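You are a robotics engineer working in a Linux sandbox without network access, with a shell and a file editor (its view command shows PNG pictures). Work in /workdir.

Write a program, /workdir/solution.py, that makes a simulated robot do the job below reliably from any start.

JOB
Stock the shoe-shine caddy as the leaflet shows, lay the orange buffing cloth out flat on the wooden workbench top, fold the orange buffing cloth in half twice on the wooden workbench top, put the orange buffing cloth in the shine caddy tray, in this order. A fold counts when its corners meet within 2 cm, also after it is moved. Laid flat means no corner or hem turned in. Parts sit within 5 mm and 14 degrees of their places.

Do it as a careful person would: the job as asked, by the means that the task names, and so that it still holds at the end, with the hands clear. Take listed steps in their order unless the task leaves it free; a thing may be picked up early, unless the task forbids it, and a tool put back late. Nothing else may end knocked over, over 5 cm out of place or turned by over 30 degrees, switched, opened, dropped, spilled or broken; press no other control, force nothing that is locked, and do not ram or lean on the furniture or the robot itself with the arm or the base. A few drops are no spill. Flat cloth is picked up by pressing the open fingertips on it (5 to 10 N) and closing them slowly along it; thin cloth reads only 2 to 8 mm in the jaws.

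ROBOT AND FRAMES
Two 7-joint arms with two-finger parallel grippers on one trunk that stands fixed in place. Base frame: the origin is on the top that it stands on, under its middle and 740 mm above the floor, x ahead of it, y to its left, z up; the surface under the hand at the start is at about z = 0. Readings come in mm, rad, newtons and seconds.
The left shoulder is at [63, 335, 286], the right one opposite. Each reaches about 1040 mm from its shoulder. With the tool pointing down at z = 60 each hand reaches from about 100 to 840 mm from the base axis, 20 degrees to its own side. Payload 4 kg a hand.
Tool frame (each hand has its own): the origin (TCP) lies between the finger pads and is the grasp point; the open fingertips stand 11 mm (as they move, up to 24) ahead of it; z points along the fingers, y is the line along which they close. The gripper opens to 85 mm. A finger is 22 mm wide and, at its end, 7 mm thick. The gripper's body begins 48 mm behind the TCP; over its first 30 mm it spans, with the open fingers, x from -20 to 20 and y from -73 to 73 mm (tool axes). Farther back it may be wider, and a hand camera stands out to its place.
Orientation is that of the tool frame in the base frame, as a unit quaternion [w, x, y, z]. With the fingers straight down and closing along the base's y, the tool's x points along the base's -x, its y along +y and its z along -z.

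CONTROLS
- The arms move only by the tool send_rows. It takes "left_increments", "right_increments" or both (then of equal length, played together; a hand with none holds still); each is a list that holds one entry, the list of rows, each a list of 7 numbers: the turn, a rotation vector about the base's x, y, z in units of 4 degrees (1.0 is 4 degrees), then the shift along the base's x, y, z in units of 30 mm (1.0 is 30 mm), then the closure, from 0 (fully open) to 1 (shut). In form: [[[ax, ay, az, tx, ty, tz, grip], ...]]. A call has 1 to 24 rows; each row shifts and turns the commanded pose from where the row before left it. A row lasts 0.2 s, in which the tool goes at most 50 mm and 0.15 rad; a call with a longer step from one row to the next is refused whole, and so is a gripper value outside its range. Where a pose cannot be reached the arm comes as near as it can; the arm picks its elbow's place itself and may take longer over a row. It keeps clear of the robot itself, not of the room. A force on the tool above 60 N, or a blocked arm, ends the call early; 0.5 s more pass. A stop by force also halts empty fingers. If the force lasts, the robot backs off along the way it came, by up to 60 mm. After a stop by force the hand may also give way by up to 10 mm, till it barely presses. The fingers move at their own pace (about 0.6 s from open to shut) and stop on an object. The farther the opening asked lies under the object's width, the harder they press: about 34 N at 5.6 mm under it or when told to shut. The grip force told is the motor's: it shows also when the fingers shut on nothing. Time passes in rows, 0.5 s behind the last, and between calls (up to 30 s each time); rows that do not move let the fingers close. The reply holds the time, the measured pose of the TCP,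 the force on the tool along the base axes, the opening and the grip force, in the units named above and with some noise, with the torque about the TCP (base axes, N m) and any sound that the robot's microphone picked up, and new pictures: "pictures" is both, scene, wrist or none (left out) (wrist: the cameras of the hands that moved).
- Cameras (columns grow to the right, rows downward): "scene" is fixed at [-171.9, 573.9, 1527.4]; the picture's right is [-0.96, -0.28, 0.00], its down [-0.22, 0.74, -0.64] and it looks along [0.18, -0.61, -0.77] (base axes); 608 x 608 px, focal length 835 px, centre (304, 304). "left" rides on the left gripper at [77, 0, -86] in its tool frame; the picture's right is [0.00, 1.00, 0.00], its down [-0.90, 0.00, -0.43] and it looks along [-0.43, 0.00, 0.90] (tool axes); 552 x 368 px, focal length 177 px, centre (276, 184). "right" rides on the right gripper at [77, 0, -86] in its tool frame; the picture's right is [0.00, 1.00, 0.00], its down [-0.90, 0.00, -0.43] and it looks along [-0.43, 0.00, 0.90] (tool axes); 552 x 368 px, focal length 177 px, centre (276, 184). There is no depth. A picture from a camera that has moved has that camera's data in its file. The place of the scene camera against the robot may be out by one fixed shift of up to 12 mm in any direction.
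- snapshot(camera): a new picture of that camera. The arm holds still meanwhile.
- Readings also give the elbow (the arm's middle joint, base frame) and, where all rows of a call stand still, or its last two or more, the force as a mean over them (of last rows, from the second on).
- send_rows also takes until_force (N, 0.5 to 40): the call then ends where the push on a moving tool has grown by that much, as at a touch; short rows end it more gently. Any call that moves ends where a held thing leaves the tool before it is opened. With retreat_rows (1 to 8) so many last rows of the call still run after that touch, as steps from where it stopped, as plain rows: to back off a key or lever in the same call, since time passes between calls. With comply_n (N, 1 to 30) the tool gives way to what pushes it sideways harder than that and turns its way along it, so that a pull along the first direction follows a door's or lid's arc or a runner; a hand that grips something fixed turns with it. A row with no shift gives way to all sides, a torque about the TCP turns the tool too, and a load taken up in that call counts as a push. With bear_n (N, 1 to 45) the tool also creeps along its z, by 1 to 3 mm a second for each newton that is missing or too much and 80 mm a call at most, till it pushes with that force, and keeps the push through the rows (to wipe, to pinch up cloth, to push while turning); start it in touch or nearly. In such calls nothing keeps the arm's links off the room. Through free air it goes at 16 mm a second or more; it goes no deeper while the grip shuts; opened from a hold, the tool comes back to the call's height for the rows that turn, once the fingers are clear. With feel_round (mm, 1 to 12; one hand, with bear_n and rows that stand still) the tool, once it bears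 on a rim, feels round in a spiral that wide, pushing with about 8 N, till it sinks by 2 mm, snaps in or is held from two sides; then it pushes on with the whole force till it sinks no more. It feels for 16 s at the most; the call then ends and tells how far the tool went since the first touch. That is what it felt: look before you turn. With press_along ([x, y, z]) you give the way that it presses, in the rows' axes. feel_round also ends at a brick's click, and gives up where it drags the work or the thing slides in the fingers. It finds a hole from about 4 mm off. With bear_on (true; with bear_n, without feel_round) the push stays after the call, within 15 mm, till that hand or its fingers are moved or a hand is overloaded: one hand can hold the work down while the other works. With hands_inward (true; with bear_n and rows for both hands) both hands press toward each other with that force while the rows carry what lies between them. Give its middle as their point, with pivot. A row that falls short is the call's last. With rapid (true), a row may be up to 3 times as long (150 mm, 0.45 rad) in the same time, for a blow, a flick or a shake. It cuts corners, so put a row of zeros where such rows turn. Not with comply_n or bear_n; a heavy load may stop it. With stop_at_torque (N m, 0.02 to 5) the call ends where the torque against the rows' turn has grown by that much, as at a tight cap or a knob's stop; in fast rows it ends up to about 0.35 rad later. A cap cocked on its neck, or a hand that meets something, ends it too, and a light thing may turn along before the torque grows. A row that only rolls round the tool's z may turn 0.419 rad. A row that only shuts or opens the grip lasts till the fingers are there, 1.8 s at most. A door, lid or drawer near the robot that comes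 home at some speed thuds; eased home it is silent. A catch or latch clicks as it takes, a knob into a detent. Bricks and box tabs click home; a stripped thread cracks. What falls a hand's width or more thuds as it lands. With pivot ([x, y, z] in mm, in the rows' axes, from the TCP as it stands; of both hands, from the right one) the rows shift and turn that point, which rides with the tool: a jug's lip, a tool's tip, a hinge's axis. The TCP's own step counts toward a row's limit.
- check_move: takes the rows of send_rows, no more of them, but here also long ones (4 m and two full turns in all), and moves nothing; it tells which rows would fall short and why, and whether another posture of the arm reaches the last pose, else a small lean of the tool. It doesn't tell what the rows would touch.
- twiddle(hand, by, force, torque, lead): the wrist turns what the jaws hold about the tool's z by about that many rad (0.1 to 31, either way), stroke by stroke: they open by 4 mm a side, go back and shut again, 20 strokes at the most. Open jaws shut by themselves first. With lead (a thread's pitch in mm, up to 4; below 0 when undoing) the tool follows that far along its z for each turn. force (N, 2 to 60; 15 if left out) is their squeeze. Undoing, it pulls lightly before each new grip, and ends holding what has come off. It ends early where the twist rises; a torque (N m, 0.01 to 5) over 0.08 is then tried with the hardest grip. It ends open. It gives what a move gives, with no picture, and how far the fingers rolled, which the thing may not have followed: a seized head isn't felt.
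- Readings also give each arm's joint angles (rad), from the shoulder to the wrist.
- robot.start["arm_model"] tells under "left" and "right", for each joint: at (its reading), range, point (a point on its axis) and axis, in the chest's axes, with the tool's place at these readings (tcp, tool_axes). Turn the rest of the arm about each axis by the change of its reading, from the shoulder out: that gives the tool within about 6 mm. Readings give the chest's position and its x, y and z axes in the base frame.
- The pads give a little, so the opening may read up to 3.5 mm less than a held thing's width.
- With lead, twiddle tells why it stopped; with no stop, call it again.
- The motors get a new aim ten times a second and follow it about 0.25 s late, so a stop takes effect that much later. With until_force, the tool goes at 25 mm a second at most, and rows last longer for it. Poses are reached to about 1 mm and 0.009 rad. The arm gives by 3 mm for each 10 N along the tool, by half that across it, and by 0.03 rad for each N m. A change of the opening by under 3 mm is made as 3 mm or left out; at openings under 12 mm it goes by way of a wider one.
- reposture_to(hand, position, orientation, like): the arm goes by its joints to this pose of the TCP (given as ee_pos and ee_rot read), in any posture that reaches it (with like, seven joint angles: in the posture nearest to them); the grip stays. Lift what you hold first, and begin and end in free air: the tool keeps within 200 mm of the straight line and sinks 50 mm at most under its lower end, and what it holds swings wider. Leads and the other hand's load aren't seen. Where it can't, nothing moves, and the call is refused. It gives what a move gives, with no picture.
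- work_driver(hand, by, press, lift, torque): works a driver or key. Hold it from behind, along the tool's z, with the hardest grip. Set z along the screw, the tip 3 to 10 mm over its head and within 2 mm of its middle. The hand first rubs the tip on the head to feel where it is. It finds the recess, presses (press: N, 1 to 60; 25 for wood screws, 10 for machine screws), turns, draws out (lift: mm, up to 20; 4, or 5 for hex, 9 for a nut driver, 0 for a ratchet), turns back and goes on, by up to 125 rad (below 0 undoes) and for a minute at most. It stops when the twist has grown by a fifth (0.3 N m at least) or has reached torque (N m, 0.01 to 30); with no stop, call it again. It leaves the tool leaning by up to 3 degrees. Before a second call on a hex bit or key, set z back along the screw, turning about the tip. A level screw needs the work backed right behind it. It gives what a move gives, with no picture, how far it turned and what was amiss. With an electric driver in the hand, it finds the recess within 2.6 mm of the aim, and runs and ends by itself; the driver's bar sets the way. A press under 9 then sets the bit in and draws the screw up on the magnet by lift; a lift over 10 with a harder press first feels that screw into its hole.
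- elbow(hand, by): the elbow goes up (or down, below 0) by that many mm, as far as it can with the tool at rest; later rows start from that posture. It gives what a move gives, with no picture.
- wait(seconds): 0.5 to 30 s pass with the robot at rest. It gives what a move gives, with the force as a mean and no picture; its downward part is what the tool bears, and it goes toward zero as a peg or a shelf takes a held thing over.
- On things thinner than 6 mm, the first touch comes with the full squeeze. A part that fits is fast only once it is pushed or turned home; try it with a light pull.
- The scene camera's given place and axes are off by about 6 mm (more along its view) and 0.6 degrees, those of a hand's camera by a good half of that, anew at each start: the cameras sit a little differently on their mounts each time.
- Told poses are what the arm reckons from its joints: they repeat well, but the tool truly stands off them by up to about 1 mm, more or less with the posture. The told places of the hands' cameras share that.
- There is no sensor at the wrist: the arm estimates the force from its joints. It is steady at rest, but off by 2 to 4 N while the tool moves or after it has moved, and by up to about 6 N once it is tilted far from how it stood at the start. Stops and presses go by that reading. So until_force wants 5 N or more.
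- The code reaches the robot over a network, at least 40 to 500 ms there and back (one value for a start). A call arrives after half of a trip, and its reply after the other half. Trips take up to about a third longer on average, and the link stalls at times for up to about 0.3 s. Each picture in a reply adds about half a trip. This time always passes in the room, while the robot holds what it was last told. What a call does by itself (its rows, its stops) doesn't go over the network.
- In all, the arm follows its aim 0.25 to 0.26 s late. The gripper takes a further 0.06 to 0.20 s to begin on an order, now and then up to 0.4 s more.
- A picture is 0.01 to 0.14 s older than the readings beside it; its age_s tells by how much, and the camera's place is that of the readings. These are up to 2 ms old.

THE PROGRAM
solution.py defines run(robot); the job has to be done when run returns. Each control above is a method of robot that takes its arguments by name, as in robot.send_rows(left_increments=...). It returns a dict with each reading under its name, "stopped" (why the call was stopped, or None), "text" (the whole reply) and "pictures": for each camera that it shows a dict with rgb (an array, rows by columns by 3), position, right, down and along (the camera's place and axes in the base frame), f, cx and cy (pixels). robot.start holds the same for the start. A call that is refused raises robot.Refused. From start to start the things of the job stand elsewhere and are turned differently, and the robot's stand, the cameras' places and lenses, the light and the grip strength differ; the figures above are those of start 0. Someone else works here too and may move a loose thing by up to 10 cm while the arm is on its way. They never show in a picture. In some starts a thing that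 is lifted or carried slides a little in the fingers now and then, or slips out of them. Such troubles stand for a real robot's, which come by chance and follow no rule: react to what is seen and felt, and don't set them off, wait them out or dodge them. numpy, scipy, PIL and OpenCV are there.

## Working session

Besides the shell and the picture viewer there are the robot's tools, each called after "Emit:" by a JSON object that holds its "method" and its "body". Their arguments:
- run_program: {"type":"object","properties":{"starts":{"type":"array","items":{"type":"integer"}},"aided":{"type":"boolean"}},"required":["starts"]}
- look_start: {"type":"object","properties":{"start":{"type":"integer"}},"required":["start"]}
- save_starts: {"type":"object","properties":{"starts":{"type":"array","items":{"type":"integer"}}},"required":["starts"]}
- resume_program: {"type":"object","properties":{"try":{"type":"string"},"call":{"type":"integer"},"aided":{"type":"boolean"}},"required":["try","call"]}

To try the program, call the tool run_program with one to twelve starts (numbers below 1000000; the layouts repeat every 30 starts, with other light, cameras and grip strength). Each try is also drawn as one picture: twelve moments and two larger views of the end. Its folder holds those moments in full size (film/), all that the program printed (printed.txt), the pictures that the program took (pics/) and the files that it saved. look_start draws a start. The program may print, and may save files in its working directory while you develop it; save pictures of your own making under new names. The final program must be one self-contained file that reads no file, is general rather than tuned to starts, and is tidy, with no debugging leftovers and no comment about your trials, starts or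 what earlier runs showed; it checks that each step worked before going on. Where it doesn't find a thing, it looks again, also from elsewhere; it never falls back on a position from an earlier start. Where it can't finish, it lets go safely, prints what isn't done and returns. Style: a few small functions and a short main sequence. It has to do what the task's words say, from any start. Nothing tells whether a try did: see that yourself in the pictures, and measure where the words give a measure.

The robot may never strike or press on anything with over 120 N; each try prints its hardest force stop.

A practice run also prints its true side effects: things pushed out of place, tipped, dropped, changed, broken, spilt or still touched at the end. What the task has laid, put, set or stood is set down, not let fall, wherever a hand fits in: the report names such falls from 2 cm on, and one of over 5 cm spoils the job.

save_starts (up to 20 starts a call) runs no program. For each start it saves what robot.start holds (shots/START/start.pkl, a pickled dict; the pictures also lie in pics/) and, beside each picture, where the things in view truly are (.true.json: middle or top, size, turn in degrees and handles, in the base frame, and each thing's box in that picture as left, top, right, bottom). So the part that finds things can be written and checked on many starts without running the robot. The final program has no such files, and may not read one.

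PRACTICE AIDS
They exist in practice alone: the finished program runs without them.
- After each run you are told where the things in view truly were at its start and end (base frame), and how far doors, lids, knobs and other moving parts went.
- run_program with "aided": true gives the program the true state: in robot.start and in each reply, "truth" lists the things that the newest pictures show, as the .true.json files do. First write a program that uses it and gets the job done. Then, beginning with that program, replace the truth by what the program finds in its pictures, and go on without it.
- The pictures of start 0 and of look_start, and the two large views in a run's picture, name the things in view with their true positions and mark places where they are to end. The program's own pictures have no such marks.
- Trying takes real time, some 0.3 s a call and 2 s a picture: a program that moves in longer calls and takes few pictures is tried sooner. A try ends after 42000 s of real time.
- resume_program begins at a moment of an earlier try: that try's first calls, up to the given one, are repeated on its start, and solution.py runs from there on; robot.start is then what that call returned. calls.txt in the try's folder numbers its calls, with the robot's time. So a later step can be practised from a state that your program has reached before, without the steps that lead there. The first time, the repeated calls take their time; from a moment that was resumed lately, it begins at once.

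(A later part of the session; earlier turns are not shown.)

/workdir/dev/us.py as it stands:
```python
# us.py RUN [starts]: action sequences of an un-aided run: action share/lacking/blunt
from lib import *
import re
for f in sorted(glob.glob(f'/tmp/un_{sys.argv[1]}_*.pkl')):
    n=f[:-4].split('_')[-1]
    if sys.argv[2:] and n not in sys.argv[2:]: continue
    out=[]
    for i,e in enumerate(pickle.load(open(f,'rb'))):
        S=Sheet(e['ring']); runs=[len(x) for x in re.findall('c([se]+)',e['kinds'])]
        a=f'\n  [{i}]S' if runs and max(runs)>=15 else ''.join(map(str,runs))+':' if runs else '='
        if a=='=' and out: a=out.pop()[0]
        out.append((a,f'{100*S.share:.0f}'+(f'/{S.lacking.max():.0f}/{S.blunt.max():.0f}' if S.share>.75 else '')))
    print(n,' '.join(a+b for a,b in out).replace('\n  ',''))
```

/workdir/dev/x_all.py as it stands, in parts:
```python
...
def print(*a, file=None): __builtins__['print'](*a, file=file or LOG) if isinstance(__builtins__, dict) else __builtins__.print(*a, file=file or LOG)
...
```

Emit:
{"method": "run_program", "body": {"starts": [87,88,89,90,91,92,93,94,95,96,97,98]}}

```text
start 87: the program ran to its end; ended at 2748 s after 1132 calls; force stops 0; side effects: none; picture: runs/072_start87/film.png
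truly, at the start (base frame, mm): black polish tin middle [-2.0, -736.0, 24.0], turned -70.0 degrees; tan polish tin middle [134.0, -718.0, 24.0], turned 150.0 degrees; leather cream bottle middle [172.0, -801.0, 36.0], turned 117.0 degrees; polish dauber middle [283.0, -698.0, 55.0], turned 169.0 degrees; orange buffing cloth middle [220.0, -148.0, 20.0], its own corners [[178.0, -135.0, 1.0], [129.0, -202.0, 18.0], [270.0, -109.0, 1.0], [256.0, -43.0, 2.0]], 20% lying open; wooden workbench top top [340.0, -340.0, 0.0], turned -90.0 degrees; shine caddy tray top [181.0, -535.0, 18.0], turned -90.0 degrees; shining board middle [145.0, -590.0, 6.0], turned -90.0 degrees; wooden shine caddy middle [145.0, -535.0, 28.0], turned -90.0 degrees; blue work t-shirt middle [482.0, 143.0, 44.0], its own corners (two of the hem, then the upper outer ends) [[388.0, 135.0, 4.0], [492.0, 161.0, 2.0], [401.0, 14.0, 12.0], [413.0, 202.0, 1.0]], the middle of its top edge [592.0, 111.0, 4.0], 12% lying open; caddy leaflet middle [433.0, -347.0, 133.0], turned -91.0 degrees
truly, at the end (base frame, mm): black polish tin middle [34.0, -461.0, 30.0], turned -91.0 degrees; tan polish tin middle [36.0, -524.0, 30.0], turned 121.0 degrees; leather cream bottle middle [36.0, -579.0, 54.0], turned 108.0 degrees; polish dauber middle [35.0, -622.0, 61.0], turned 130.0 degrees; orange buffing cloth middle [185.0, -532.0, 23.0], its own corners [[254.0, -457.0, 24.0], [240.0, -455.0, 33.0], [252.0, -456.0, 36.0], [251.0, -456.0, 24.0]], 26% lying open; wooden workbench top top [340.0, -340.0, 0.0], turned -90.0 degrees; shine caddy tray top [181.0, -535.0, 18.0], turned -90.0 degrees; caddy leaflet middle [441.0, -353.0, 133.0], turned -89.0 degrees; blue work t-shirt middle [482.0, 143.0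, 44.0], its own corners (two of the hem, then the upper outer ends) [[388.0, 135.0, 4.0], [492.0, 161.0, 2.0], [401.0, 14.0, 12.0], [413.0, 202.0, 1.0]], the middle of its top edge [592.0, 111.0, 4.0], 12% lying open
The caddy is stocked, and the folded cloth lies in its tray.

start 88: the program ran to its end; ended at 1426 s after 604 calls; force stops 0; side effects: none; picture: runs/072_start88/film.png
truly, at the start (base frame, mm): black polish tin middle [35.0, -755.0, 24.0], turned -109.0 degrees; tan polish tin middle [200.0, -712.0, 24.0], turned -90.0 degrees; leather cream bottle middle [108.0, -720.0, 48.0], turned 73.0 degrees; polish dauber middle [267.0, -739.0, 55.0], turned -96.0 degrees; orange buffing cloth middle [239.0, -151.0, 21.0], its own corners [[193.0, -105.0, 1.0], [145.0, -162.0, 35.0], [300.0, -135.0, 1.0], [281.0, -70.0, 1.0]], 21% lying open; wooden workbench top top [340.0, -340.0, 0.0], turned -90.0 degrees; shine caddy tray top [181.0, -535.0, 18.0], turned -90.0 degrees; blue work t-shirt middle [482.0, 143.0, 44.0], its own corners (two of the hem, then the upper outer ends) [[388.0, 135.0, 4.0], [492.0, 161.0, 2.0], [401.0, 14.0, 12.0], [413.0, 202.0, 1.0]], the middle of its top edge [592.0, 111.0, 4.0], 12% lying open; shining board middle [145.0, -590.0, 6.0], turned -90.0 degrees; wooden shine caddy middle [145.0, -535.0, 28.0], turned -90.0 degrees
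truly, at the end (base frame, mm): black polish tin middle [35.0, -460.0, 30.0], turned -140.0 degrees; tan polish tin middle [34.0, -524.0, 30.0], turned -99.0 degrees; leather cream bottle middle [35.0, -578.0, 54.0], turned 62.0 degrees; polish dauber middle [35.0, -622.0, 61.0], turned -136.0 degrees; orange buffing cloth middle [183.0, -542.0, 22.0], its own corners [[262.0, -607.0, 28.0], [260.0, -606.0, 29.0], [252.0, -617.0, 19.0], [252.0, -617.0, 24.0]], 27% lying open; wooden workbench top top [340.0, -340.0, 0.0], turned -90.0 degrees; shine caddy tray top [181.0, -535.0, 18.0], turned -90.0 degrees; caddy leaflet middle [500.0, -435.0, 133.0], turned -95.0 degrees; blue work t-shirt middle [482.0, 143.0, 44.0], its own corners (two of the hem, then the upper outer ends) [[388.0, 135.0, 4.0], [492.0, 161.0, 2.0], [401.0, 14.0, 12.0], [413.0, 202.0, 1.0]], the middle of its top edge [592.0, 111.0, 4.0], 12% lying open
Not done: the leaflet cannot be slid to its place.

start 89: the program ran to its end; ended at 2027 s after 1057 calls; force stops 0; side effects: none; picture: runs/072_start89/film.png
truly, at the start (base frame, mm): black polish tin middle [456.0, -797.0, 24.0], turned -75.0 degrees; tan polish tin middle [582.0, -745.0, 18.0], turned -108.0 degrees; leather cream bottle middle [613.0, -660.0, 48.0], turned -159.0 degrees; polish dauber middle [610.0, -571.0, 55.0], turned 130.0 degrees; orange buffing cloth middle [213.0, -196.0, 21.0], its own corners [[155.0, -193.0, 1.0], [152.0, -270.0, 18.0], [233.0, -142.0, 2.0], [204.0, -107.0, 1.0]], 22% lying open; wooden workbench top top [410.0, -283.0, 0.0], turned -45.0 degrees; shine caddy tray top [436.0, -533.0, 18.0], turned -45.0 degrees; caddy leaflet middle [520.0, -208.0, 133.0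], turned -60.0 degrees; wooden shine caddy middle [410.0, -558.0, 28.0], turned -45.0 degrees; shining board middle [449.0, -597.0, 6.0], turned -45.0 degrees
truly, at the end (base frame, mm): black polish tin middle [313.0, -553.0, 30.0], turned -77.0 degrees; tan polish tin middle [583.0, -756.0, 12.0], turned -99.0 degrees; leather cream bottle middle [382.0, -648.0, 54.0], turned -176.0 degrees; polish dauber middle [614.0, -574.0, 55.0], turned 123.0 degrees; orange buffing cloth middle [213.0, -196.0, 21.0], its own corners [[155.0, -193.0, 1.0], [152.0, -270.0, 18.0], [233.0, -142.0, 2.0], [204.0, -107.0, 1.0]], 22% lying open; wooden workbench top top [410.0, -283.0, 0.0], turned -45.0 degrees; shine caddy tray top [473.0, -527.0, 18.0], turned -54.0 degrees; caddy leaflet middle [520.0, -208.0, 133.0], turned -60.0 degrees; wooden shine caddy middle [444.0, -548.0, 28.0], turned -54.0 degrees; shining board middle [449.0, -597.0, 6.0], turned -45.0 degrees; blue work t-shirt middle [169.0, 159.0, 44.0], its own corners (two of the hem, then the upper outer ends) [[108.0, 87.0, 4.0], [163.0, 180.0, 2.0], [203.0, 11.0, 12.0], [78.0, 152.0, 1.0]], the middle of its top edge [270.0, 214.0, 4.0], 12% lying open
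Not done: the caddy is not to be seen.

start 90: the program ran to its end; ended at 5704 s after 2336 calls; force stops 0; side effects: none; picture: runs/072_start90/film.png
truly, at the start (base frame, mm): black polish tin middle [50.0, -776.0, 21.0], turned -118.0 degrees; tan polish tin middle [200.0, -712.0, 24.0], turned -90.0 degrees; leather cream bottle middle [117.0, -712.0, 48.0], turned -90.0 degrees; polish dauber middle [282.0, -753.0, 55.0], turned -126.0 degrees; orange buffing cloth middle [165.0, -146.0, 23.0], its own corners [[127.0, -121.0, 1.0], [72.0, -190.0, 13.0], [191.0, -102.0, 31.0], [194.0, -26.0, 1.0]], 22% lying open; wooden workbench top top [340.0, -340.0, 0.0], turned -90.0 degrees; shine caddy tray top [181.0, -535.0, 18.0], turned -90.0 degrees; shining board middle [145.0, -590.0, 6.0], turned -90.0 degrees; blue work t-shirt middle [482.0, 143.0, 44.0], its own corners (two of the hem, then the upper outer ends) [[388.0, 135.0, 4.0], [492.0, 161.0, 2.0], [401.0, 14.0, 12.0], [413.0, 202.0, 1.0]], the middle of its top edge [592.0, 111.0, 4.0], 12% lying open; wooden shine caddy middle [145.0, -535.0, 28.0], turned -90.0 degrees; caddy leaflet middle [479.0, -377.0, 133.0], turned -105.0 degrees
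truly, at the end (base frame, mm): black polish tin middle [34.0, -460.0, 30.0], turned -6.0 degrees; tan polish tin middle [34.0, -525.0, 30.0], turned -96.0 degrees; leather cream bottle middle [35.0, -579.0, 54.0], turned -91.0 degrees; polish dauber middle [34.0, -623.0, 61.0], turned -166.0 degrees; orange buffing cloth middle [185.0, -534.0, 23.0], its own corners [[255.0, -458.0, 28.0], [252.0, -458.0, 19.0], [254.0, -460.0, 19.0], [250.0, -474.0, 38.0]], 26% lying open; wooden workbench top top [340.0, -340.0, 0.0], turned -90.0 degrees; shine caddy tray top [180.0, -536.0, 18.0], turned -90.0 degrees; caddy leaflet middle [492.0, -389.0, 133.0], turned -101.0 degrees; blue work t-shirt middle [482.0, 142.0, 44.0], its own corners (two of the hem, then the upper outer ends) [[388.0, 135.0, 4.0], [492.0, 161.0, 2.0], [401.0, 13.0, 12.0], [413.0, 202.0, 1.0]], the middle of its top edge [592.0, 111.0, 4.0], 12% lying open
The caddy is stocked, and the folded cloth lies in its tray.

start 91: the program ran to its end; ended at 3512 s after 1457 calls; force stops 0; side effects: none; picture: runs/072_start91/film.png
truly, at the start (base frame, mm): black polish tin middle [8.0, -728.0, 24.0], turned -45.0 degrees; tan polish tin middle [93.0, -728.0, 24.0], turned 13.0 degrees; leather cream bottle middle [110.0, -807.0, 36.0], turned 30.0 degrees; polish dauber middle [343.0, -722.0, 13.0], turned 95.0 degrees; orange buffing cloth middle [244.0, -180.0, 19.0], its own corners [[196.0, -141.0, 1.0], [143.0, -215.0, 11.0], [290.0, -169.0, 1.0], [268.0, -67.0, 2.0]], 23% lying open; wooden workbench top top [340.0, -340.0, 0.0], turned -90.0 degrees; shine caddy tray top [181.0, -535.0, 18.0], turned -90.0 degrees; caddy leaflet middle [500.0, -375.0, 133.0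], turned -94.0 degrees; blue work t-shirt middle [482.0, 143.0, 44.0], its own corners (two of the hem, then the upper outer ends) [[388.0, 135.0, 4.0], [492.0, 162.0, 2.0], [401.0, 14.0, 12.0], [413.0, 202.0, 1.0]], the middle of its top edge [592.0, 111.0, 4.0], 12% lying open; wooden shine caddy middle [145.0, -535.0, 28.0], turned -90.0 degrees; shining board middle [145.0, -590.0, 6.0], turned -90.0 degrees
truly, at the end (base frame, mm): black polish tin middle [35.0, -462.0, 30.0], turned -53.0 degrees; tan polish tin middle [34.0, -526.0, 30.0], turned -7.0 degrees; leather cream bottle middle [33.0, -579.0, 54.0], turned 19.0 degrees; polish dauber middle [33.0, -622.0, 61.0], turned 165.0 degrees; orange buffing cloth middle [181.0, -542.0, 23.0], its own corners [[253.0, -614.0, 26.0], [246.0, -607.0, 28.0], [255.0, -614.0, 22.0], [257.0, -614.0, 24.0]], 26% lying open; wooden workbench top top [340.0, -340.0, 0.0], turned -90.0 degrees; shine caddy tray top [180.0, -537.0, 18.0], turned -90.0 degrees; caddy leaflet middle [506.0, -383.0, 133.0], turned -92.0 degrees; blue work t-shirt middle [482.0, 142.0, 44.0], its own corners (two of the hem, then the upper outer ends) [[388.0, 135.0, 4.0], [492.0, 162.0, 2.0], [403.0, 9.0, 9.0], [413.0, 202.0, 1.0]], the middle of its top edge [592.0, 111.0, 4.0], 12% lying open
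Beginning again, since the corners of the second fold do not meet.
The caddy is stocked, and the folded cloth lies in its tray.

start 92: the program ran to its end; ended at 2314 s after 969 calls; force stops 0; side effects: none; picture: runs/072_start92/film.png
truly, at the start (base frame, mm): black polish tin middle [435.0, -764.0, 24.0], turned -63.0 degrees; tan polish tin middle [516.0, -690.0, 24.0], turned -40.0 degrees; leather cream bottle middle [631.0, -751.0, 18.0], turned -137.0 degrees; polish dauber middle [668.0, -535.0, 13.0], turned -27.0 degrees; orange buffing cloth middle [213.0, -203.0, 18.0], its own corners [[165.0, -217.0, 1.0], [173.0, -308.0, 13.0], [218.0, -155.0, 10.0], [153.0, -101.0, 1.0]], 25% lying open; wooden workbench top top [410.0, -283.0, 0.0], turned -45.0 degrees; shine caddy tray top [436.0, -533.0, 18.0], turned -45.0 degrees; wooden shine caddy middle [410.0, -558.0, 28.0], turned -45.0 degrees; shining board middle [449.0, -597.0, 6.0], turned -45.0 degrees; caddy leaflet middle [514.0, -210.0, 133.0], turned -30.0 degrees
truly, at the end (base frame, mm): black polish tin middle [280.0, -584.0, 30.0], turned -93.0 degrees; tan polish tin middle [325.0, -630.0, 30.0], turned -59.0 degrees; leather cream bottle middle [363.0, -668.0, 54.0], turned -88.0 degrees; polish dauber middle [395.0, -698.0, 61.0], turned -11.0 degrees; orange buffing cloth middle [434.0, -527.0, 22.0], its own corners [[433.0, -429.0, 32.0], [432.0, -432.0, 28.0], [431.0, -422.0, 28.0], [424.0, -425.0, 19.0]], 27% lying open; wooden workbench top top [410.0, -283.0, 0.0], turned -45.0 degrees; shine caddy tray top [436.0, -533.0, 18.0], turned -45.0 degrees; caddy leaflet middle [516.0, -214.0, 133.0], turned -31.0 degrees; blue work t-shirt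 middle [169.0, 159.0, 44.0], its own corners (two of the hem, then the upper outer ends) [[108.0, 87.0, 4.0], [163.0, 180.0, 2.0], [203.0, 11.0, 12.0], [78.0, 152.0, 1.0]], the middle of its top edge [270.0, 214.0, 4.0], 12% lying open
Not done: the leaflet cannot be slid to its place.

start 93: the program ran to its end; ended at 3458 s after 1374 calls; force stops 0; side effects: none; picture: runs/072_start93/film.png
truly, at the start (base frame, mm): black polish tin middle [13.0, -775.0, 21.0], turned -149.0 degrees; tan polish tin middle [138.0, -784.0, 19.0], turned -27.0 degrees; leather cream bottle middle [117.0, -712.0, 48.0], turned -90.0 degrees; polish dauber middle [232.0, -752.0, 55.0], turned 76.0 degrees; orange buffing cloth middle [254.0, -198.0, 18.0], its own corners [[209.0, -168.0, 1.0], [153.0, -216.0, 11.0], [315.0, -170.0, 1.0], [297.0, -103.0, 2.0]], 22% lying open; wooden workbench top top [340.0, -340.0, 0.0], turned -90.0 degrees; shine caddy tray top [181.0, -535.0, 18.0], turned -90.0 degrees; caddy leaflet middle [442.0, -398.0, 133.0], turned -90.0 degrees; blue work t-shirt middle [482.0, 143.0, 44.0], its own corners (two of the hem, then the upper outer ends) [[388.0, 135.0, 4.0], [492.0, 161.0, 2.0], [401.0, 14.0, 12.0], [413.0, 202.0, 1.0]], the middle of its top edge [592.0, 111.0, 4.0], 12% lying open
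truly, at the end (base frame, mm): black polish tin middle [34.0, -461.0, 30.0], turned -36.0 degrees; tan polish tin middle [35.0, -525.0, 30.0], turned 92.0 degrees; leather cream bottle middle [36.0, -581.0, 54.0], turned -99.0 degrees; polish dauber middle [35.0, -622.0, 61.0], turned 66.0 degrees; orange buffing cloth middle [189.0, -536.0, 24.0], its own corners [[255.0, -461.0, 26.0], [232.0, -488.0, 23.0], [257.0, -460.0, 27.0], [261.0, -465.0, 19.0]], 26% lying open; wooden workbench top top [340.0, -340.0, 0.0], turned -90.0 degrees; shine caddy tray top [181.0, -535.0, 18.0], turned -90.0 degrees; caddy leaflet middle [453.0, -398.0, 133.0], turned -78.0 degrees; blue work t-shirt middle [482.0, 143.0, 44.0], its own corners (two of the hem, then the upper outer ends) [[388.0, 135.0, 4.0], [492.0, 161.0, 2.0], [401.0, 14.0, 12.0], [413.0, 202.0, 1.0]], the middle of its top edge [592.0, 111.0, 4.0], 12% lying open
Beginning again, since the corners of the first fold do not meet.
The caddy is stocked, and the folded cloth lies in its tray.

start 94: the program ran to its end; ended at 1900 s after 808 calls; force stops 0; side effects: none; picture: runs/072_start94/film.png
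truly, at the start (base frame, mm): black polish tin middle [-7.0, -734.0, 24.0], turned -136.0 degrees; tan polish tin middle [171.0, -735.0, 24.0], turned 16.0 degrees; leather cream bottle middle [101.0, -732.0, 48.0], turned 78.0 degrees; polish dauber middle [260.0, -726.0, 55.0], turned -9.0 degrees; orange buffing cloth middle [218.0, -194.0, 19.0], its own corners [[175.0, -154.0, 1.0], [120.0, -196.0, 22.0], [293.0, -180.0, 3.0], [304.0, -129.0, 11.0]], 25% lying open; wooden workbench top top [340.0, -340.0, 0.0], turned -90.0 degrees; shine caddy tray top [181.0, -535.0, 18.0], turned -90.0 degrees; shining board middle [145.0, -590.0, 6.0], turned -90.0 degrees; blue work t-shirt middle [482.0, 143.0, 44.0], its own corners (two of the hem, then the upper outer ends) [[388.0, 135.0, 4.0], [492.0, 162.0, 2.0], [401.0, 14.0, 12.0], [413.0, 202.0, 1.0]], the middle of its top edge [592.0, 111.0, 4.0], 12% lying open; wooden shine caddy middle [145.0, -535.0, 28.0], turned -90.0 degrees; caddy leaflet middle [487.0, -371.0, 133.0], turned -102.0 degrees
truly, at the end (base frame, mm): black polish tin middle [34.0, -462.0, 30.0], turned -32.0 degrees; tan polish tin middle [35.0, -524.0, 30.0], turned 36.0 degrees; leather cream bottle middle [35.0, -579.0, 54.0], turned 67.0 degrees; polish dauber middle [35.0, -622.0, 61.0], turned -49.0 degrees; orange buffing cloth middle [184.0, -543.0, 23.0], its own corners [[259.0, -609.0, 24.0], [257.0, -616.0, 24.0], [254.0, -614.0, 29.0], [259.0, -613.0, 19.0]], 26% lying open; wooden workbench top top [340.0, -340.0, 0.0], turned -90.0 degrees; shine caddy tray top [181.0, -535.0, 18.0], turned -90.0 degrees; caddy leaflet middle [499.0, -375.0, 133.0], turned -91.0 degrees; blue work t-shirt middle [482.0, 143.0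, 44.0], its own corners (two of the hem, then the upper outer ends) [[388.0, 135.0, 4.0], [492.0, 162.0, 2.0], [401.0, 14.0, 12.0], [413.0, 202.0, 1.0]], the middle of its top edge [592.0, 111.0, 4.0], 12% lying open
Beginning again, since the corners of the first fold do not meet.
The caddy is stocked, and the folded cloth lies in its tray.

start 95: the program ran to its end; ended at 1584 s after 629 calls; force stops 0; side effects: none; picture: runs/072_start95/film.png
truly, at the start (base frame, mm): black polish tin middle [-2.0, -763.0, 24.0], turned -179.0 degrees; tan polish tin middle [172.0, -764.0, 24.0], turned -26.0 degrees; leather cream bottle middle [78.0, -786.0, 36.0], turned -23.0 degrees; polish dauber middle [293.0, -745.0, 55.0], turned -73.0 degrees; orange buffing cloth middle [203.0, -126.0, 20.0], its own corners [[145.0, -83.0, 1.0], [104.0, -150.0, 32.0], [241.0, -98.0, 15.0], [267.0, -46.0, 9.0]], 22% lying open; wooden workbench top top [340.0, -340.0, 0.0], turned -90.0 degrees; shine caddy tray top [181.0, -535.0, 18.0], turned -90.0 degrees; shining board middle [145.0, -590.0, 6.0], turned -90.0 degrees; blue work t-shirt middle [482.0, 143.0, 44.0], its own corners (two of the hem, then the upper outer ends) [[388.0, 135.0, 4.0], [492.0, 161.0, 2.0], [401.0, 14.0, 12.0], [413.0, 202.0, 1.0]], the middle of its top edge [592.0, 111.0, 4.0], 12% lying open; wooden shine caddy middle [145.0, -535.0, 28.0], turned -90.0 degrees; caddy leaflet middle [492.0, -365.0, 133.0], turned -79.0 degrees
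truly, at the end (base frame, mm): black polish tin middle [34.0, -459.0, 30.0], turned 161.0 degrees; tan polish tin middle [36.0, -524.0, 30.0], turned -57.0 degrees; leather cream bottle middle [35.0, -579.0, 54.0], turned -34.0 degrees; polish dauber middle [35.0, -622.0, 61.0], turned -112.0 degrees; orange buffing cloth middle [176.0, -545.0, 23.0], its own corners [[242.0, -608.0, 27.0], [239.0, -618.0, 26.0], [260.0, -617.0, 27.0], [255.0, -619.0, 25.0]], 26% lying open; wooden workbench top top [340.0, -340.0, 0.0], turned -90.0 degrees; shine caddy tray top [181.0, -535.0, 18.0], turned -90.0 degrees; caddy leaflet middle [496.0, -368.0, 133.0], turned -77.0 degrees; blue work t-shirt middle [482.0, 143.0, 44.0], its own corners (two of the hem, then the upper outer ends) [[388.0, 135.0, 4.0], [492.0, 161.0, 2.0], [401.0, 14.0, 12.0], [413.0, 202.0, 1.0]], the middle of its top edge [592.0, 111.0, 4.0], 12% lying open
The caddy is stocked, and the folded cloth lies in its tray.

start 96: the program ran to its end; ended at 2900 s after 1092 calls; force stops 0; side effects: none; picture: runs/072_start96/film.png
truly, at the start (base frame, mm): black polish tin middle [494.0, -815.0, 21.0], turned 24.0 degrees; tan polish tin middle [602.0, -718.0, 19.0], turned -134.0 degrees; leather cream bottle middle [545.0, -688.0, 48.0], turned -138.0 degrees; polish dauber middle [649.0, -616.0, 55.0], turned 86.0 degrees; orange buffing cloth middle [173.0, -191.0, 18.0], its own corners [[116.0, -192.0, 1.0], [118.0, -275.0, 15.0], [204.0, -126.0, 1.0], [125.0, -85.0, 2.0]], 22% lying open; wooden workbench top top [410.0, -283.0, 0.0], turned -45.0 degrees; shine caddy tray top [436.0, -533.0, 18.0], turned -45.0 degrees; caddy leaflet middle [523.0, -228.0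, 133.0], turned -41.0 degrees; wooden shine caddy middle [410.0, -558.0, 28.0], turned -45.0 degrees; shining board middle [449.0, -597.0, 6.0], turned -45.0 degrees
truly, at the end (base frame, mm): black polish tin middle [280.0, -584.0, 30.0], turned 65.0 degrees; tan polish tin middle [326.0, -629.0, 30.0], turned -93.0 degrees; leather cream bottle middle [363.0, -668.0, 54.0], turned -157.0 degrees; polish dauber middle [393.0, -698.0, 61.0], turned 66.0 degrees; orange buffing cloth middle [444.0, -524.0, 25.0], its own corners [[431.0, -422.0, 29.0], [437.0, -427.0, 19.0], [422.0, -428.0, 35.0], [425.0, -424.0, 28.0]], 26% lying open; wooden workbench top top [410.0, -283.0, 0.0], turned -45.0 degrees; shine caddy tray top [436.0, -533.0, 18.0], turned -45.0 degrees; caddy leaflet middle [530.0, -228.0, 133.0], turned -41.0 degrees; blue work t-shirt middle [169.0, 159.0, 44.0], its own corners (two of the hem, then the upper outer ends) [[108.0, 87.0, 4.0], [163.0, 180.0, 2.0], [203.0, 11.0, 12.0], [78.0, 152.0, 1.0]], the middle of its top edge [270.0, 214.0, 4.0], 12% lying open
The caddy is stocked, and the folded cloth lies in its tray.

start 97: the program ran to its end; ended at 4176 s after 1727 calls; force stops 0; side effects: none; picture: runs/072_start97/film.png
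truly, at the start (base frame, mm): black polish tin middle [52.0, -732.0, 24.0], turned -83.0 degrees; tan polish tin middle [125.0, -794.0, 12.0], turned -97.0 degrees; leather cream bottle middle [158.0, -720.0, 48.0], turned -101.0 degrees; polish dauber middle [285.0, -720.0, 55.0], turned 178.0 degrees; orange buffing cloth middle [229.0, -167.0, 20.0], its own corners [[191.0, -127.0, 1.0], [135.0, -191.0, 21.0], [256.0, -125.0, 5.0], [277.0, -70.0, 1.0]], 18% lying open; wooden workbench top top [340.0, -340.0, 0.0], turned -90.0 degrees; shine caddy tray top [181.0, -535.0, 18.0], turned -90.0 degrees; blue work t-shirt middle [482.0, 143.0, 44.0], its own corners (two of the hem, then the upper outer ends) [[388.0, 135.0, 4.0], [492.0, 161.0, 2.0], [401.0, 14.0, 12.0], [413.0, 202.0, 1.0]], the middle of its top edge [592.0, 111.0, 4.0], 12% lying open; shining board middle [145.0, -590.0, 6.0], turned -90.0 degrees; wooden shine caddy middle [145.0, -535.0, 28.0], turned -90.0 degrees
truly, at the end (base frame, mm): black polish tin middle [35.0, -461.0, 30.0], turned -105.0 degrees; tan polish tin middle [35.0, -523.0, 30.0], turned -128.0 degrees; leather cream bottle middle [35.0, -579.0, 54.0], turned -111.0 degrees; polish dauber middle [35.0, -621.0, 61.0], turned -84.0 degrees; orange buffing cloth middle [189.0, -531.0, 23.0], its own corners [[258.0, -451.0, 26.0], [263.0, -462.0, 24.0], [264.0, -458.0, 22.0], [252.0, -456.0, 32.0]], 26% lying open; wooden workbench top top [340.0, -340.0, 0.0], turned -90.0 degrees; shine caddy tray top [181.0, -535.0, 18.0], turned -90.0 degrees; caddy leaflet middle [466.0, -453.0, 133.0], turned -91.0 degrees; blue work t-shirt middle [482.0, 143.0, 44.0], its own corners (two of the hem, then the upper outer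 ends) [[388.0, 135.0, 4.0], [492.0, 161.0, 2.0], [401.0, 14.0, 12.0], [413.0, 202.0, 1.0]], the middle of its top edge [592.0, 111.0, 4.0], 12% lying open
Beginning again, since the corners of the first fold do not meet.
Beginning again, since the folded cloth did not get to the tray.
The caddy is stocked, and the folded cloth lies in its tray.

start 98: the program ran to its end; ended at 1100 s after 609 calls; force stops 0; side effects: none; picture: runs/072_start98/film.png
truly, at the start (base frame, mm): black polish tin middle [5.0, -698.0, 24.0], turned 142.0 degrees; tan polish tin middle [98.0, -798.0, 12.0], turned 63.0 degrees; leather cream bottle middle [93.0, -717.0, 48.0], turned 1.0 degrees; polish dauber middle [231.0, -811.0, 13.0], turned -1.0 degrees; orange buffing cloth middle [208.0, -179.0, 20.0], its own corners [[169.0, -154.0, 1.0], [117.0, -224.0, 10.0], [251.0, -134.0, 19.0], [269.0, -74.0, 10.0]], 20% lying open; wooden workbench top top [340.0, -340.0, 0.0], turned -90.0 degrees; shine caddy tray top [181.0, -535.0, 18.0], turned -90.0 degrees; caddy leaflet middle [429.0, -290.0, 133.0], turned -90.0 degrees; blue work t-shirt middle [482.0, 143.0, 44.0], its own corners (two of the hem, then the upper outer ends) [[388.0, 135.0, 4.0], [492.0, 161.0, 2.0], [401.0, 14.0, 12.0], [413.0, 202.0, 1.0]], the middle of its top edge [592.0, 111.0, 4.0], 12% lying open; wooden shine caddy middle [145.0, -535.0, 28.0], turned -90.0 degrees; shining board middle [145.0, -590.0, 6.0], turned -90.0 degrees
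truly, at the end (base frame, mm): black polish tin middle [35.0, -460.0, 30.0], turned 122.0 degrees; tan polish tin middle [92.0, -892.0, 12.0], turned -69.0 degrees; leather cream bottle middle [35.0, -579.0, 54.0], turned -11.0 degrees; polish dauber middle [33.0, -622.0, 61.0], turned -139.0 degrees; orange buffing cloth middle [208.0, -179.0, 20.0], its own corners [[169.0, -154.0, 1.0], [117.0, -224.0, 10.0], [251.0, -134.0, 19.0], [269.0, -74.0, 10.0]], 20% lying open; wooden workbench top top [340.0, -340.0, 0.0], turned -90.0 degrees; shine caddy tray top [181.0, -535.0, 18.0], turned -90.0 degrees; caddy leaflet middle [429.0, -290.0, 133.0], turned -90.0 degrees; wooden shine caddy middle [145.0, -535.0, 28.0], turned -90.0 degrees; shining board middle [145.0, -590.0, 6.0], turned -90.0 degrees
Not done: the tan tin is not to be seen.
```

```bash
cd /workdir/dev
cat > fin72.py <<'EOF'
import numpy as np
K={87:[[254.0, -457.0, 24.0], [240.0, -455.0, 33.0], [252.0, -456.0, 36.0], [251.0, -456.0, 24.0]],
88:[[262.0, -607.0, 28.0], [260.0, -606.0, 29.0], [252.0, -617.0, 19.0], [252.0, -617.0, 24.0]],
90:[[255.0, -458.0, 28.0], [252.0, -458.0, 19.0], [254.0, -460.0, 19.0], [250.0, -474.0, 38.0]],
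91:[[253.0, -614.0, 26.0], [246.0, -607.0, 28.0], [255.0, -614.0, 22.0], [257.0, -614.0, 24.0]],
92:[[433.0, -429.0, 32.0], [432.0, -432.0, 28.0], [431.0, -422.0, 28.0], [424.0, -425.0, 19.0]],
93:[[255.0, -461.0, 26.0], [232.0, -488.0, 23.0], [257.0, -460.0, 27.0], [261.0, -465.0, 19.0]],
94:[[259.0, -609.0, 24.0], [257.0, -616.0, 24.0], [254.0, -614.0, 29.0], [259.0, -613.0, 19.0]],
95:[[242.0, -608.0, 27.0], [239.0, -618.0, 26.0], [260.0, -617.0, 27.0], [255.0, -619.0, 25.0]],
96:[[431.0, -422.0, 29.0], [437.0, -427.0, 19.0], [422.0, -428.0, 35.0], [425.0, -424.0, 28.0]],
97:[[258.0, -451.0, 26.0], [263.0, -462.0, 24.0], [264.0, -458.0, 22.0], [252.0, -456.0, 32.0]]}
for n,k in K.items():
    k=np.array(k); d=k[:,None]-k; print(n,'3D %.1f xy %.1f from mean %.1f'%(np.linalg.norm(d,axis=-1).max(),np.linalg.norm(d[...,:2],axis=-1).max(),np.linalg.norm(k-k.mean(0),axis=1).max()))
EOF
python3 fin72.py; python3 un.py 072 >/dev/null; python3 us.py 072
```

```text
87 3D 16.8 xy 14.1 from mean 10.0
88 3D 16.9 xy 14.1 from mean 9.2
90 3D 24.9 xy 16.8 from mean 16.8
91 3D 13.6 xy 13.0 from mean 9.1
92 3D 16.3 xy 10.6 from mean 10.0
93 3D 37.7 xy 37.5 from mean 27.4
94 3D 11.2 xy 7.3 from mean 6.0
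95 3D 21.0 xy 21.0 from mean 11.1
96 3D 22.0 xy 15.0 from mean 12.2
97 3D 15.7 xy 12.5 from mean 9.4
87 =16 [1]S39 [2]S37 [4]S66 [5]S91/27/15 111111:92/25/16 [7]S90/31/23 111111:90/30/10 7:92/26/9 7:92/28/10 [12]S95/17/22 11:95/19/14 7:96/6/20 12:71 [17]S95/16/23 11:95/18/6 11:98/4/5 11:98/4/5 11:98/5/5 [22]S98/5/9 11:98/6/5 11:97/6/6 11:95/12/29 [26]S93/36/11 1111:97/8/7 11:50 7:49 10:25 7:25 10:24
88 =18 [1]S34 [2]S55 [4]S96/9/12 11:97/6/9 7:97/4/7 11:49 7:49 10:48 10:26 7:26 10:25
89 
90 =19 [2]S28 [4]S37 [6]S73 7:72 [9]S78/74/6 [11]S95/11/25 11:94/14/24 [13]S95/11/23 11:94/12/20 12:75 [16]S94/14/23 11:93/12/22 [18]S35 [20]S31 [22]S48 [24]S33 [25]S60 [27]S42 [28]S50 [30]S64 [32]S85/53/37 111111:85/49/36 [35]S87/51/21 1111:86/34/22 12:69 [39]S83/45/25 [41]S91/37/24 11111111:91/15/22 12:77/63/27 [44]S95/8/25 11:94/13/24 [46]S94/16/25 11:95/11/24 12:78/58/24 [49]S79/63/20 [50]S72 [52]S71 [54]S37 [56]S32 [57]S63 [59]S70 7:67 [62]S81/82/32 [64]S80/85/24 [65]S89/29/18 1111:89/35/18 [67]S82/50/19 [68]S75/54/13 [70]S84/38/13 [72]S75/79/12 [73]S71 [74]S76/53/7 [75]S82/40/11 [76]S81/38/13 12:63 [78]S84/38/18 [79]S83/45/11 [80]S82/40/12 7:75 [82]S95/10/13 11:96/10/12 11:95/11/14 7:95/10/12 7:95/12/13 7:96/11/13 [90]S97/7/13 1111:95/10/15 11:94/11/15 7:95/13/13 7:95/14/14 7:96/7/14 12:76/56/14 [97]S93/15/14 11:95/11/8 7:96/8/8 10:49 7:48 10:25 7:25 10:24
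91 =19 [1]S23 [3]S36 [4]S58 [6]S81/45/23 [7]S82/50/9 7:77/60/12 [9]S91/12/56 [10]S91/14/50 12:73 [12]S93/17/9 11:94/12/6 7:95/9/5 10:48 7:48 10:24 [21]S19 [23]S34 [24]S43 [26]S73 [27]S83/31/35 111111:86/28/28 [29]S90/27/32 11:88/26/32 12:70 [33]S52 [35]S32 [36]S61 [38]S74 [39]S88/46/25 111111:87/34/21 11:90/18/29 [42]S91/22/19 1111:91/20/20 12:72 [45]S86/31/11 [46]S92/17/14 11:91/17/10 7:91/14/7 7:93/15/8 7:92/16/9 7:94/15/9 7:95/8/8 10:48 7:48 10:24 7:24 10:22
92 =22 [3]S31 [4]S33 [6]S37 [8]S65 [9]S64 [11]S74 [12]S65 [14]S61 [16]S86/56/17 1111:86/50/14 [18]S94/13/14 1111:96/7/17 11:95/8/14 7:96/10/10 [22]S95/10/9 10:49 7:49 10:48 10:49 10:25 7:24 7:24 10:24 10:24
93 =19 [1]S33 [2]S28 7:27 [5]S24 [6]S23 [7]S37 [8]S54 [10]S39 [12]S31 [13]S36 [15]S38 [17]S31 [18]S34 [20]S83/48/25 9:18 [23]S18 [25]S31 [26]S49 [28]S46 [30]S79/94/13 [31]S95/11/11 1111:95/9/6 7:95/11/5 7:95/11/7 10:48 [38]S49 [40]S50 [42]S50 7:47 [45]S48 [47]S86/34/36 111111:89/26/33 [49]S94/19/24 11:89/23/32 11:94/12/26 12:73 [53]S94/12/15 11:95/9/8 11:95/9/9 11:95/9/9 7:96/10/9 7:96/8/8 10:49 7:49 10:25 7:25 10:24
94 =22 [1]S36 [2]S49 [4]S72 [5]S90/24/29 111111:94/12/8 7:95/10/7 11:50 [11]S49 [13]S44 [15]S51 7:50 [18]S54 [20]S89/35/16 [21]S96/8/6 10:49 7:49 10:24 7:25 10:23
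95 =18 [2]S35 [3]S40 [5]S45 [7]S47 [9]S58 [11]S62 [13]S87/46/18 [14]S97/8/10 11:96/7/12 7:97/9/8 7:98/7/7 10:49 7:49 10:25 7:26 10:25
96 =19 [3]S25 [4]S41 [5]S46 [7]S46 [9]S48 [11]S86/32/16 [12]S87/34/36 11:85/38/38 12:69 [15]S60 [17]S68 [18]S74 [19]S63 12:35 [23]S28 [25]S34 [26]S44 10:50 7:46 [29]S49 [31]S44 [32]S63 [33]S85/44/20 [34]S93/22/16 1111:96/12/13 1111:96/9/13 7:97/6/7 7:97/6/7 11:49 7:50 10:26 7:25 7:25 10:24
97 =16 [1]S27 [3]S37 [4]S75 [6]S96/14/12 1111:96/13/10 7:96/11/9 7:97/7/8 7:97/6/9 11:98/5/7 10:51 [15]S49 [17]S45 [19]S45 [21]S32 [22]S50 [24]S49 [26]S48 [28]S47 [30]S40 [31]S53 [32]S70 [34]S94/26/12 11:95/25/15 7:95/20/14 7:96/21/14 7:96/19/10 7:95/20/11 [40]S94/17/19 1111:95/11/15 7:95/16/11 7:94/15/8 7:94/19/9 7:95/19/11 [46]S88/46/33 1111:88/34/44 14:80/40/34 [49]S99/7/10 1111:98/7/8 7:98/5/9 11:49 7:49 10:26 7:26 10:24 [60]S33 [61]S32 [63]S33 [65]S35 [67]S35 [68]S52 [70]S95/23/20 1111:96/8/7 7:97/10/9 7:98/8/6 7:98/5/6 10:49 7:49 10:25 7:26 10:25
98 
```

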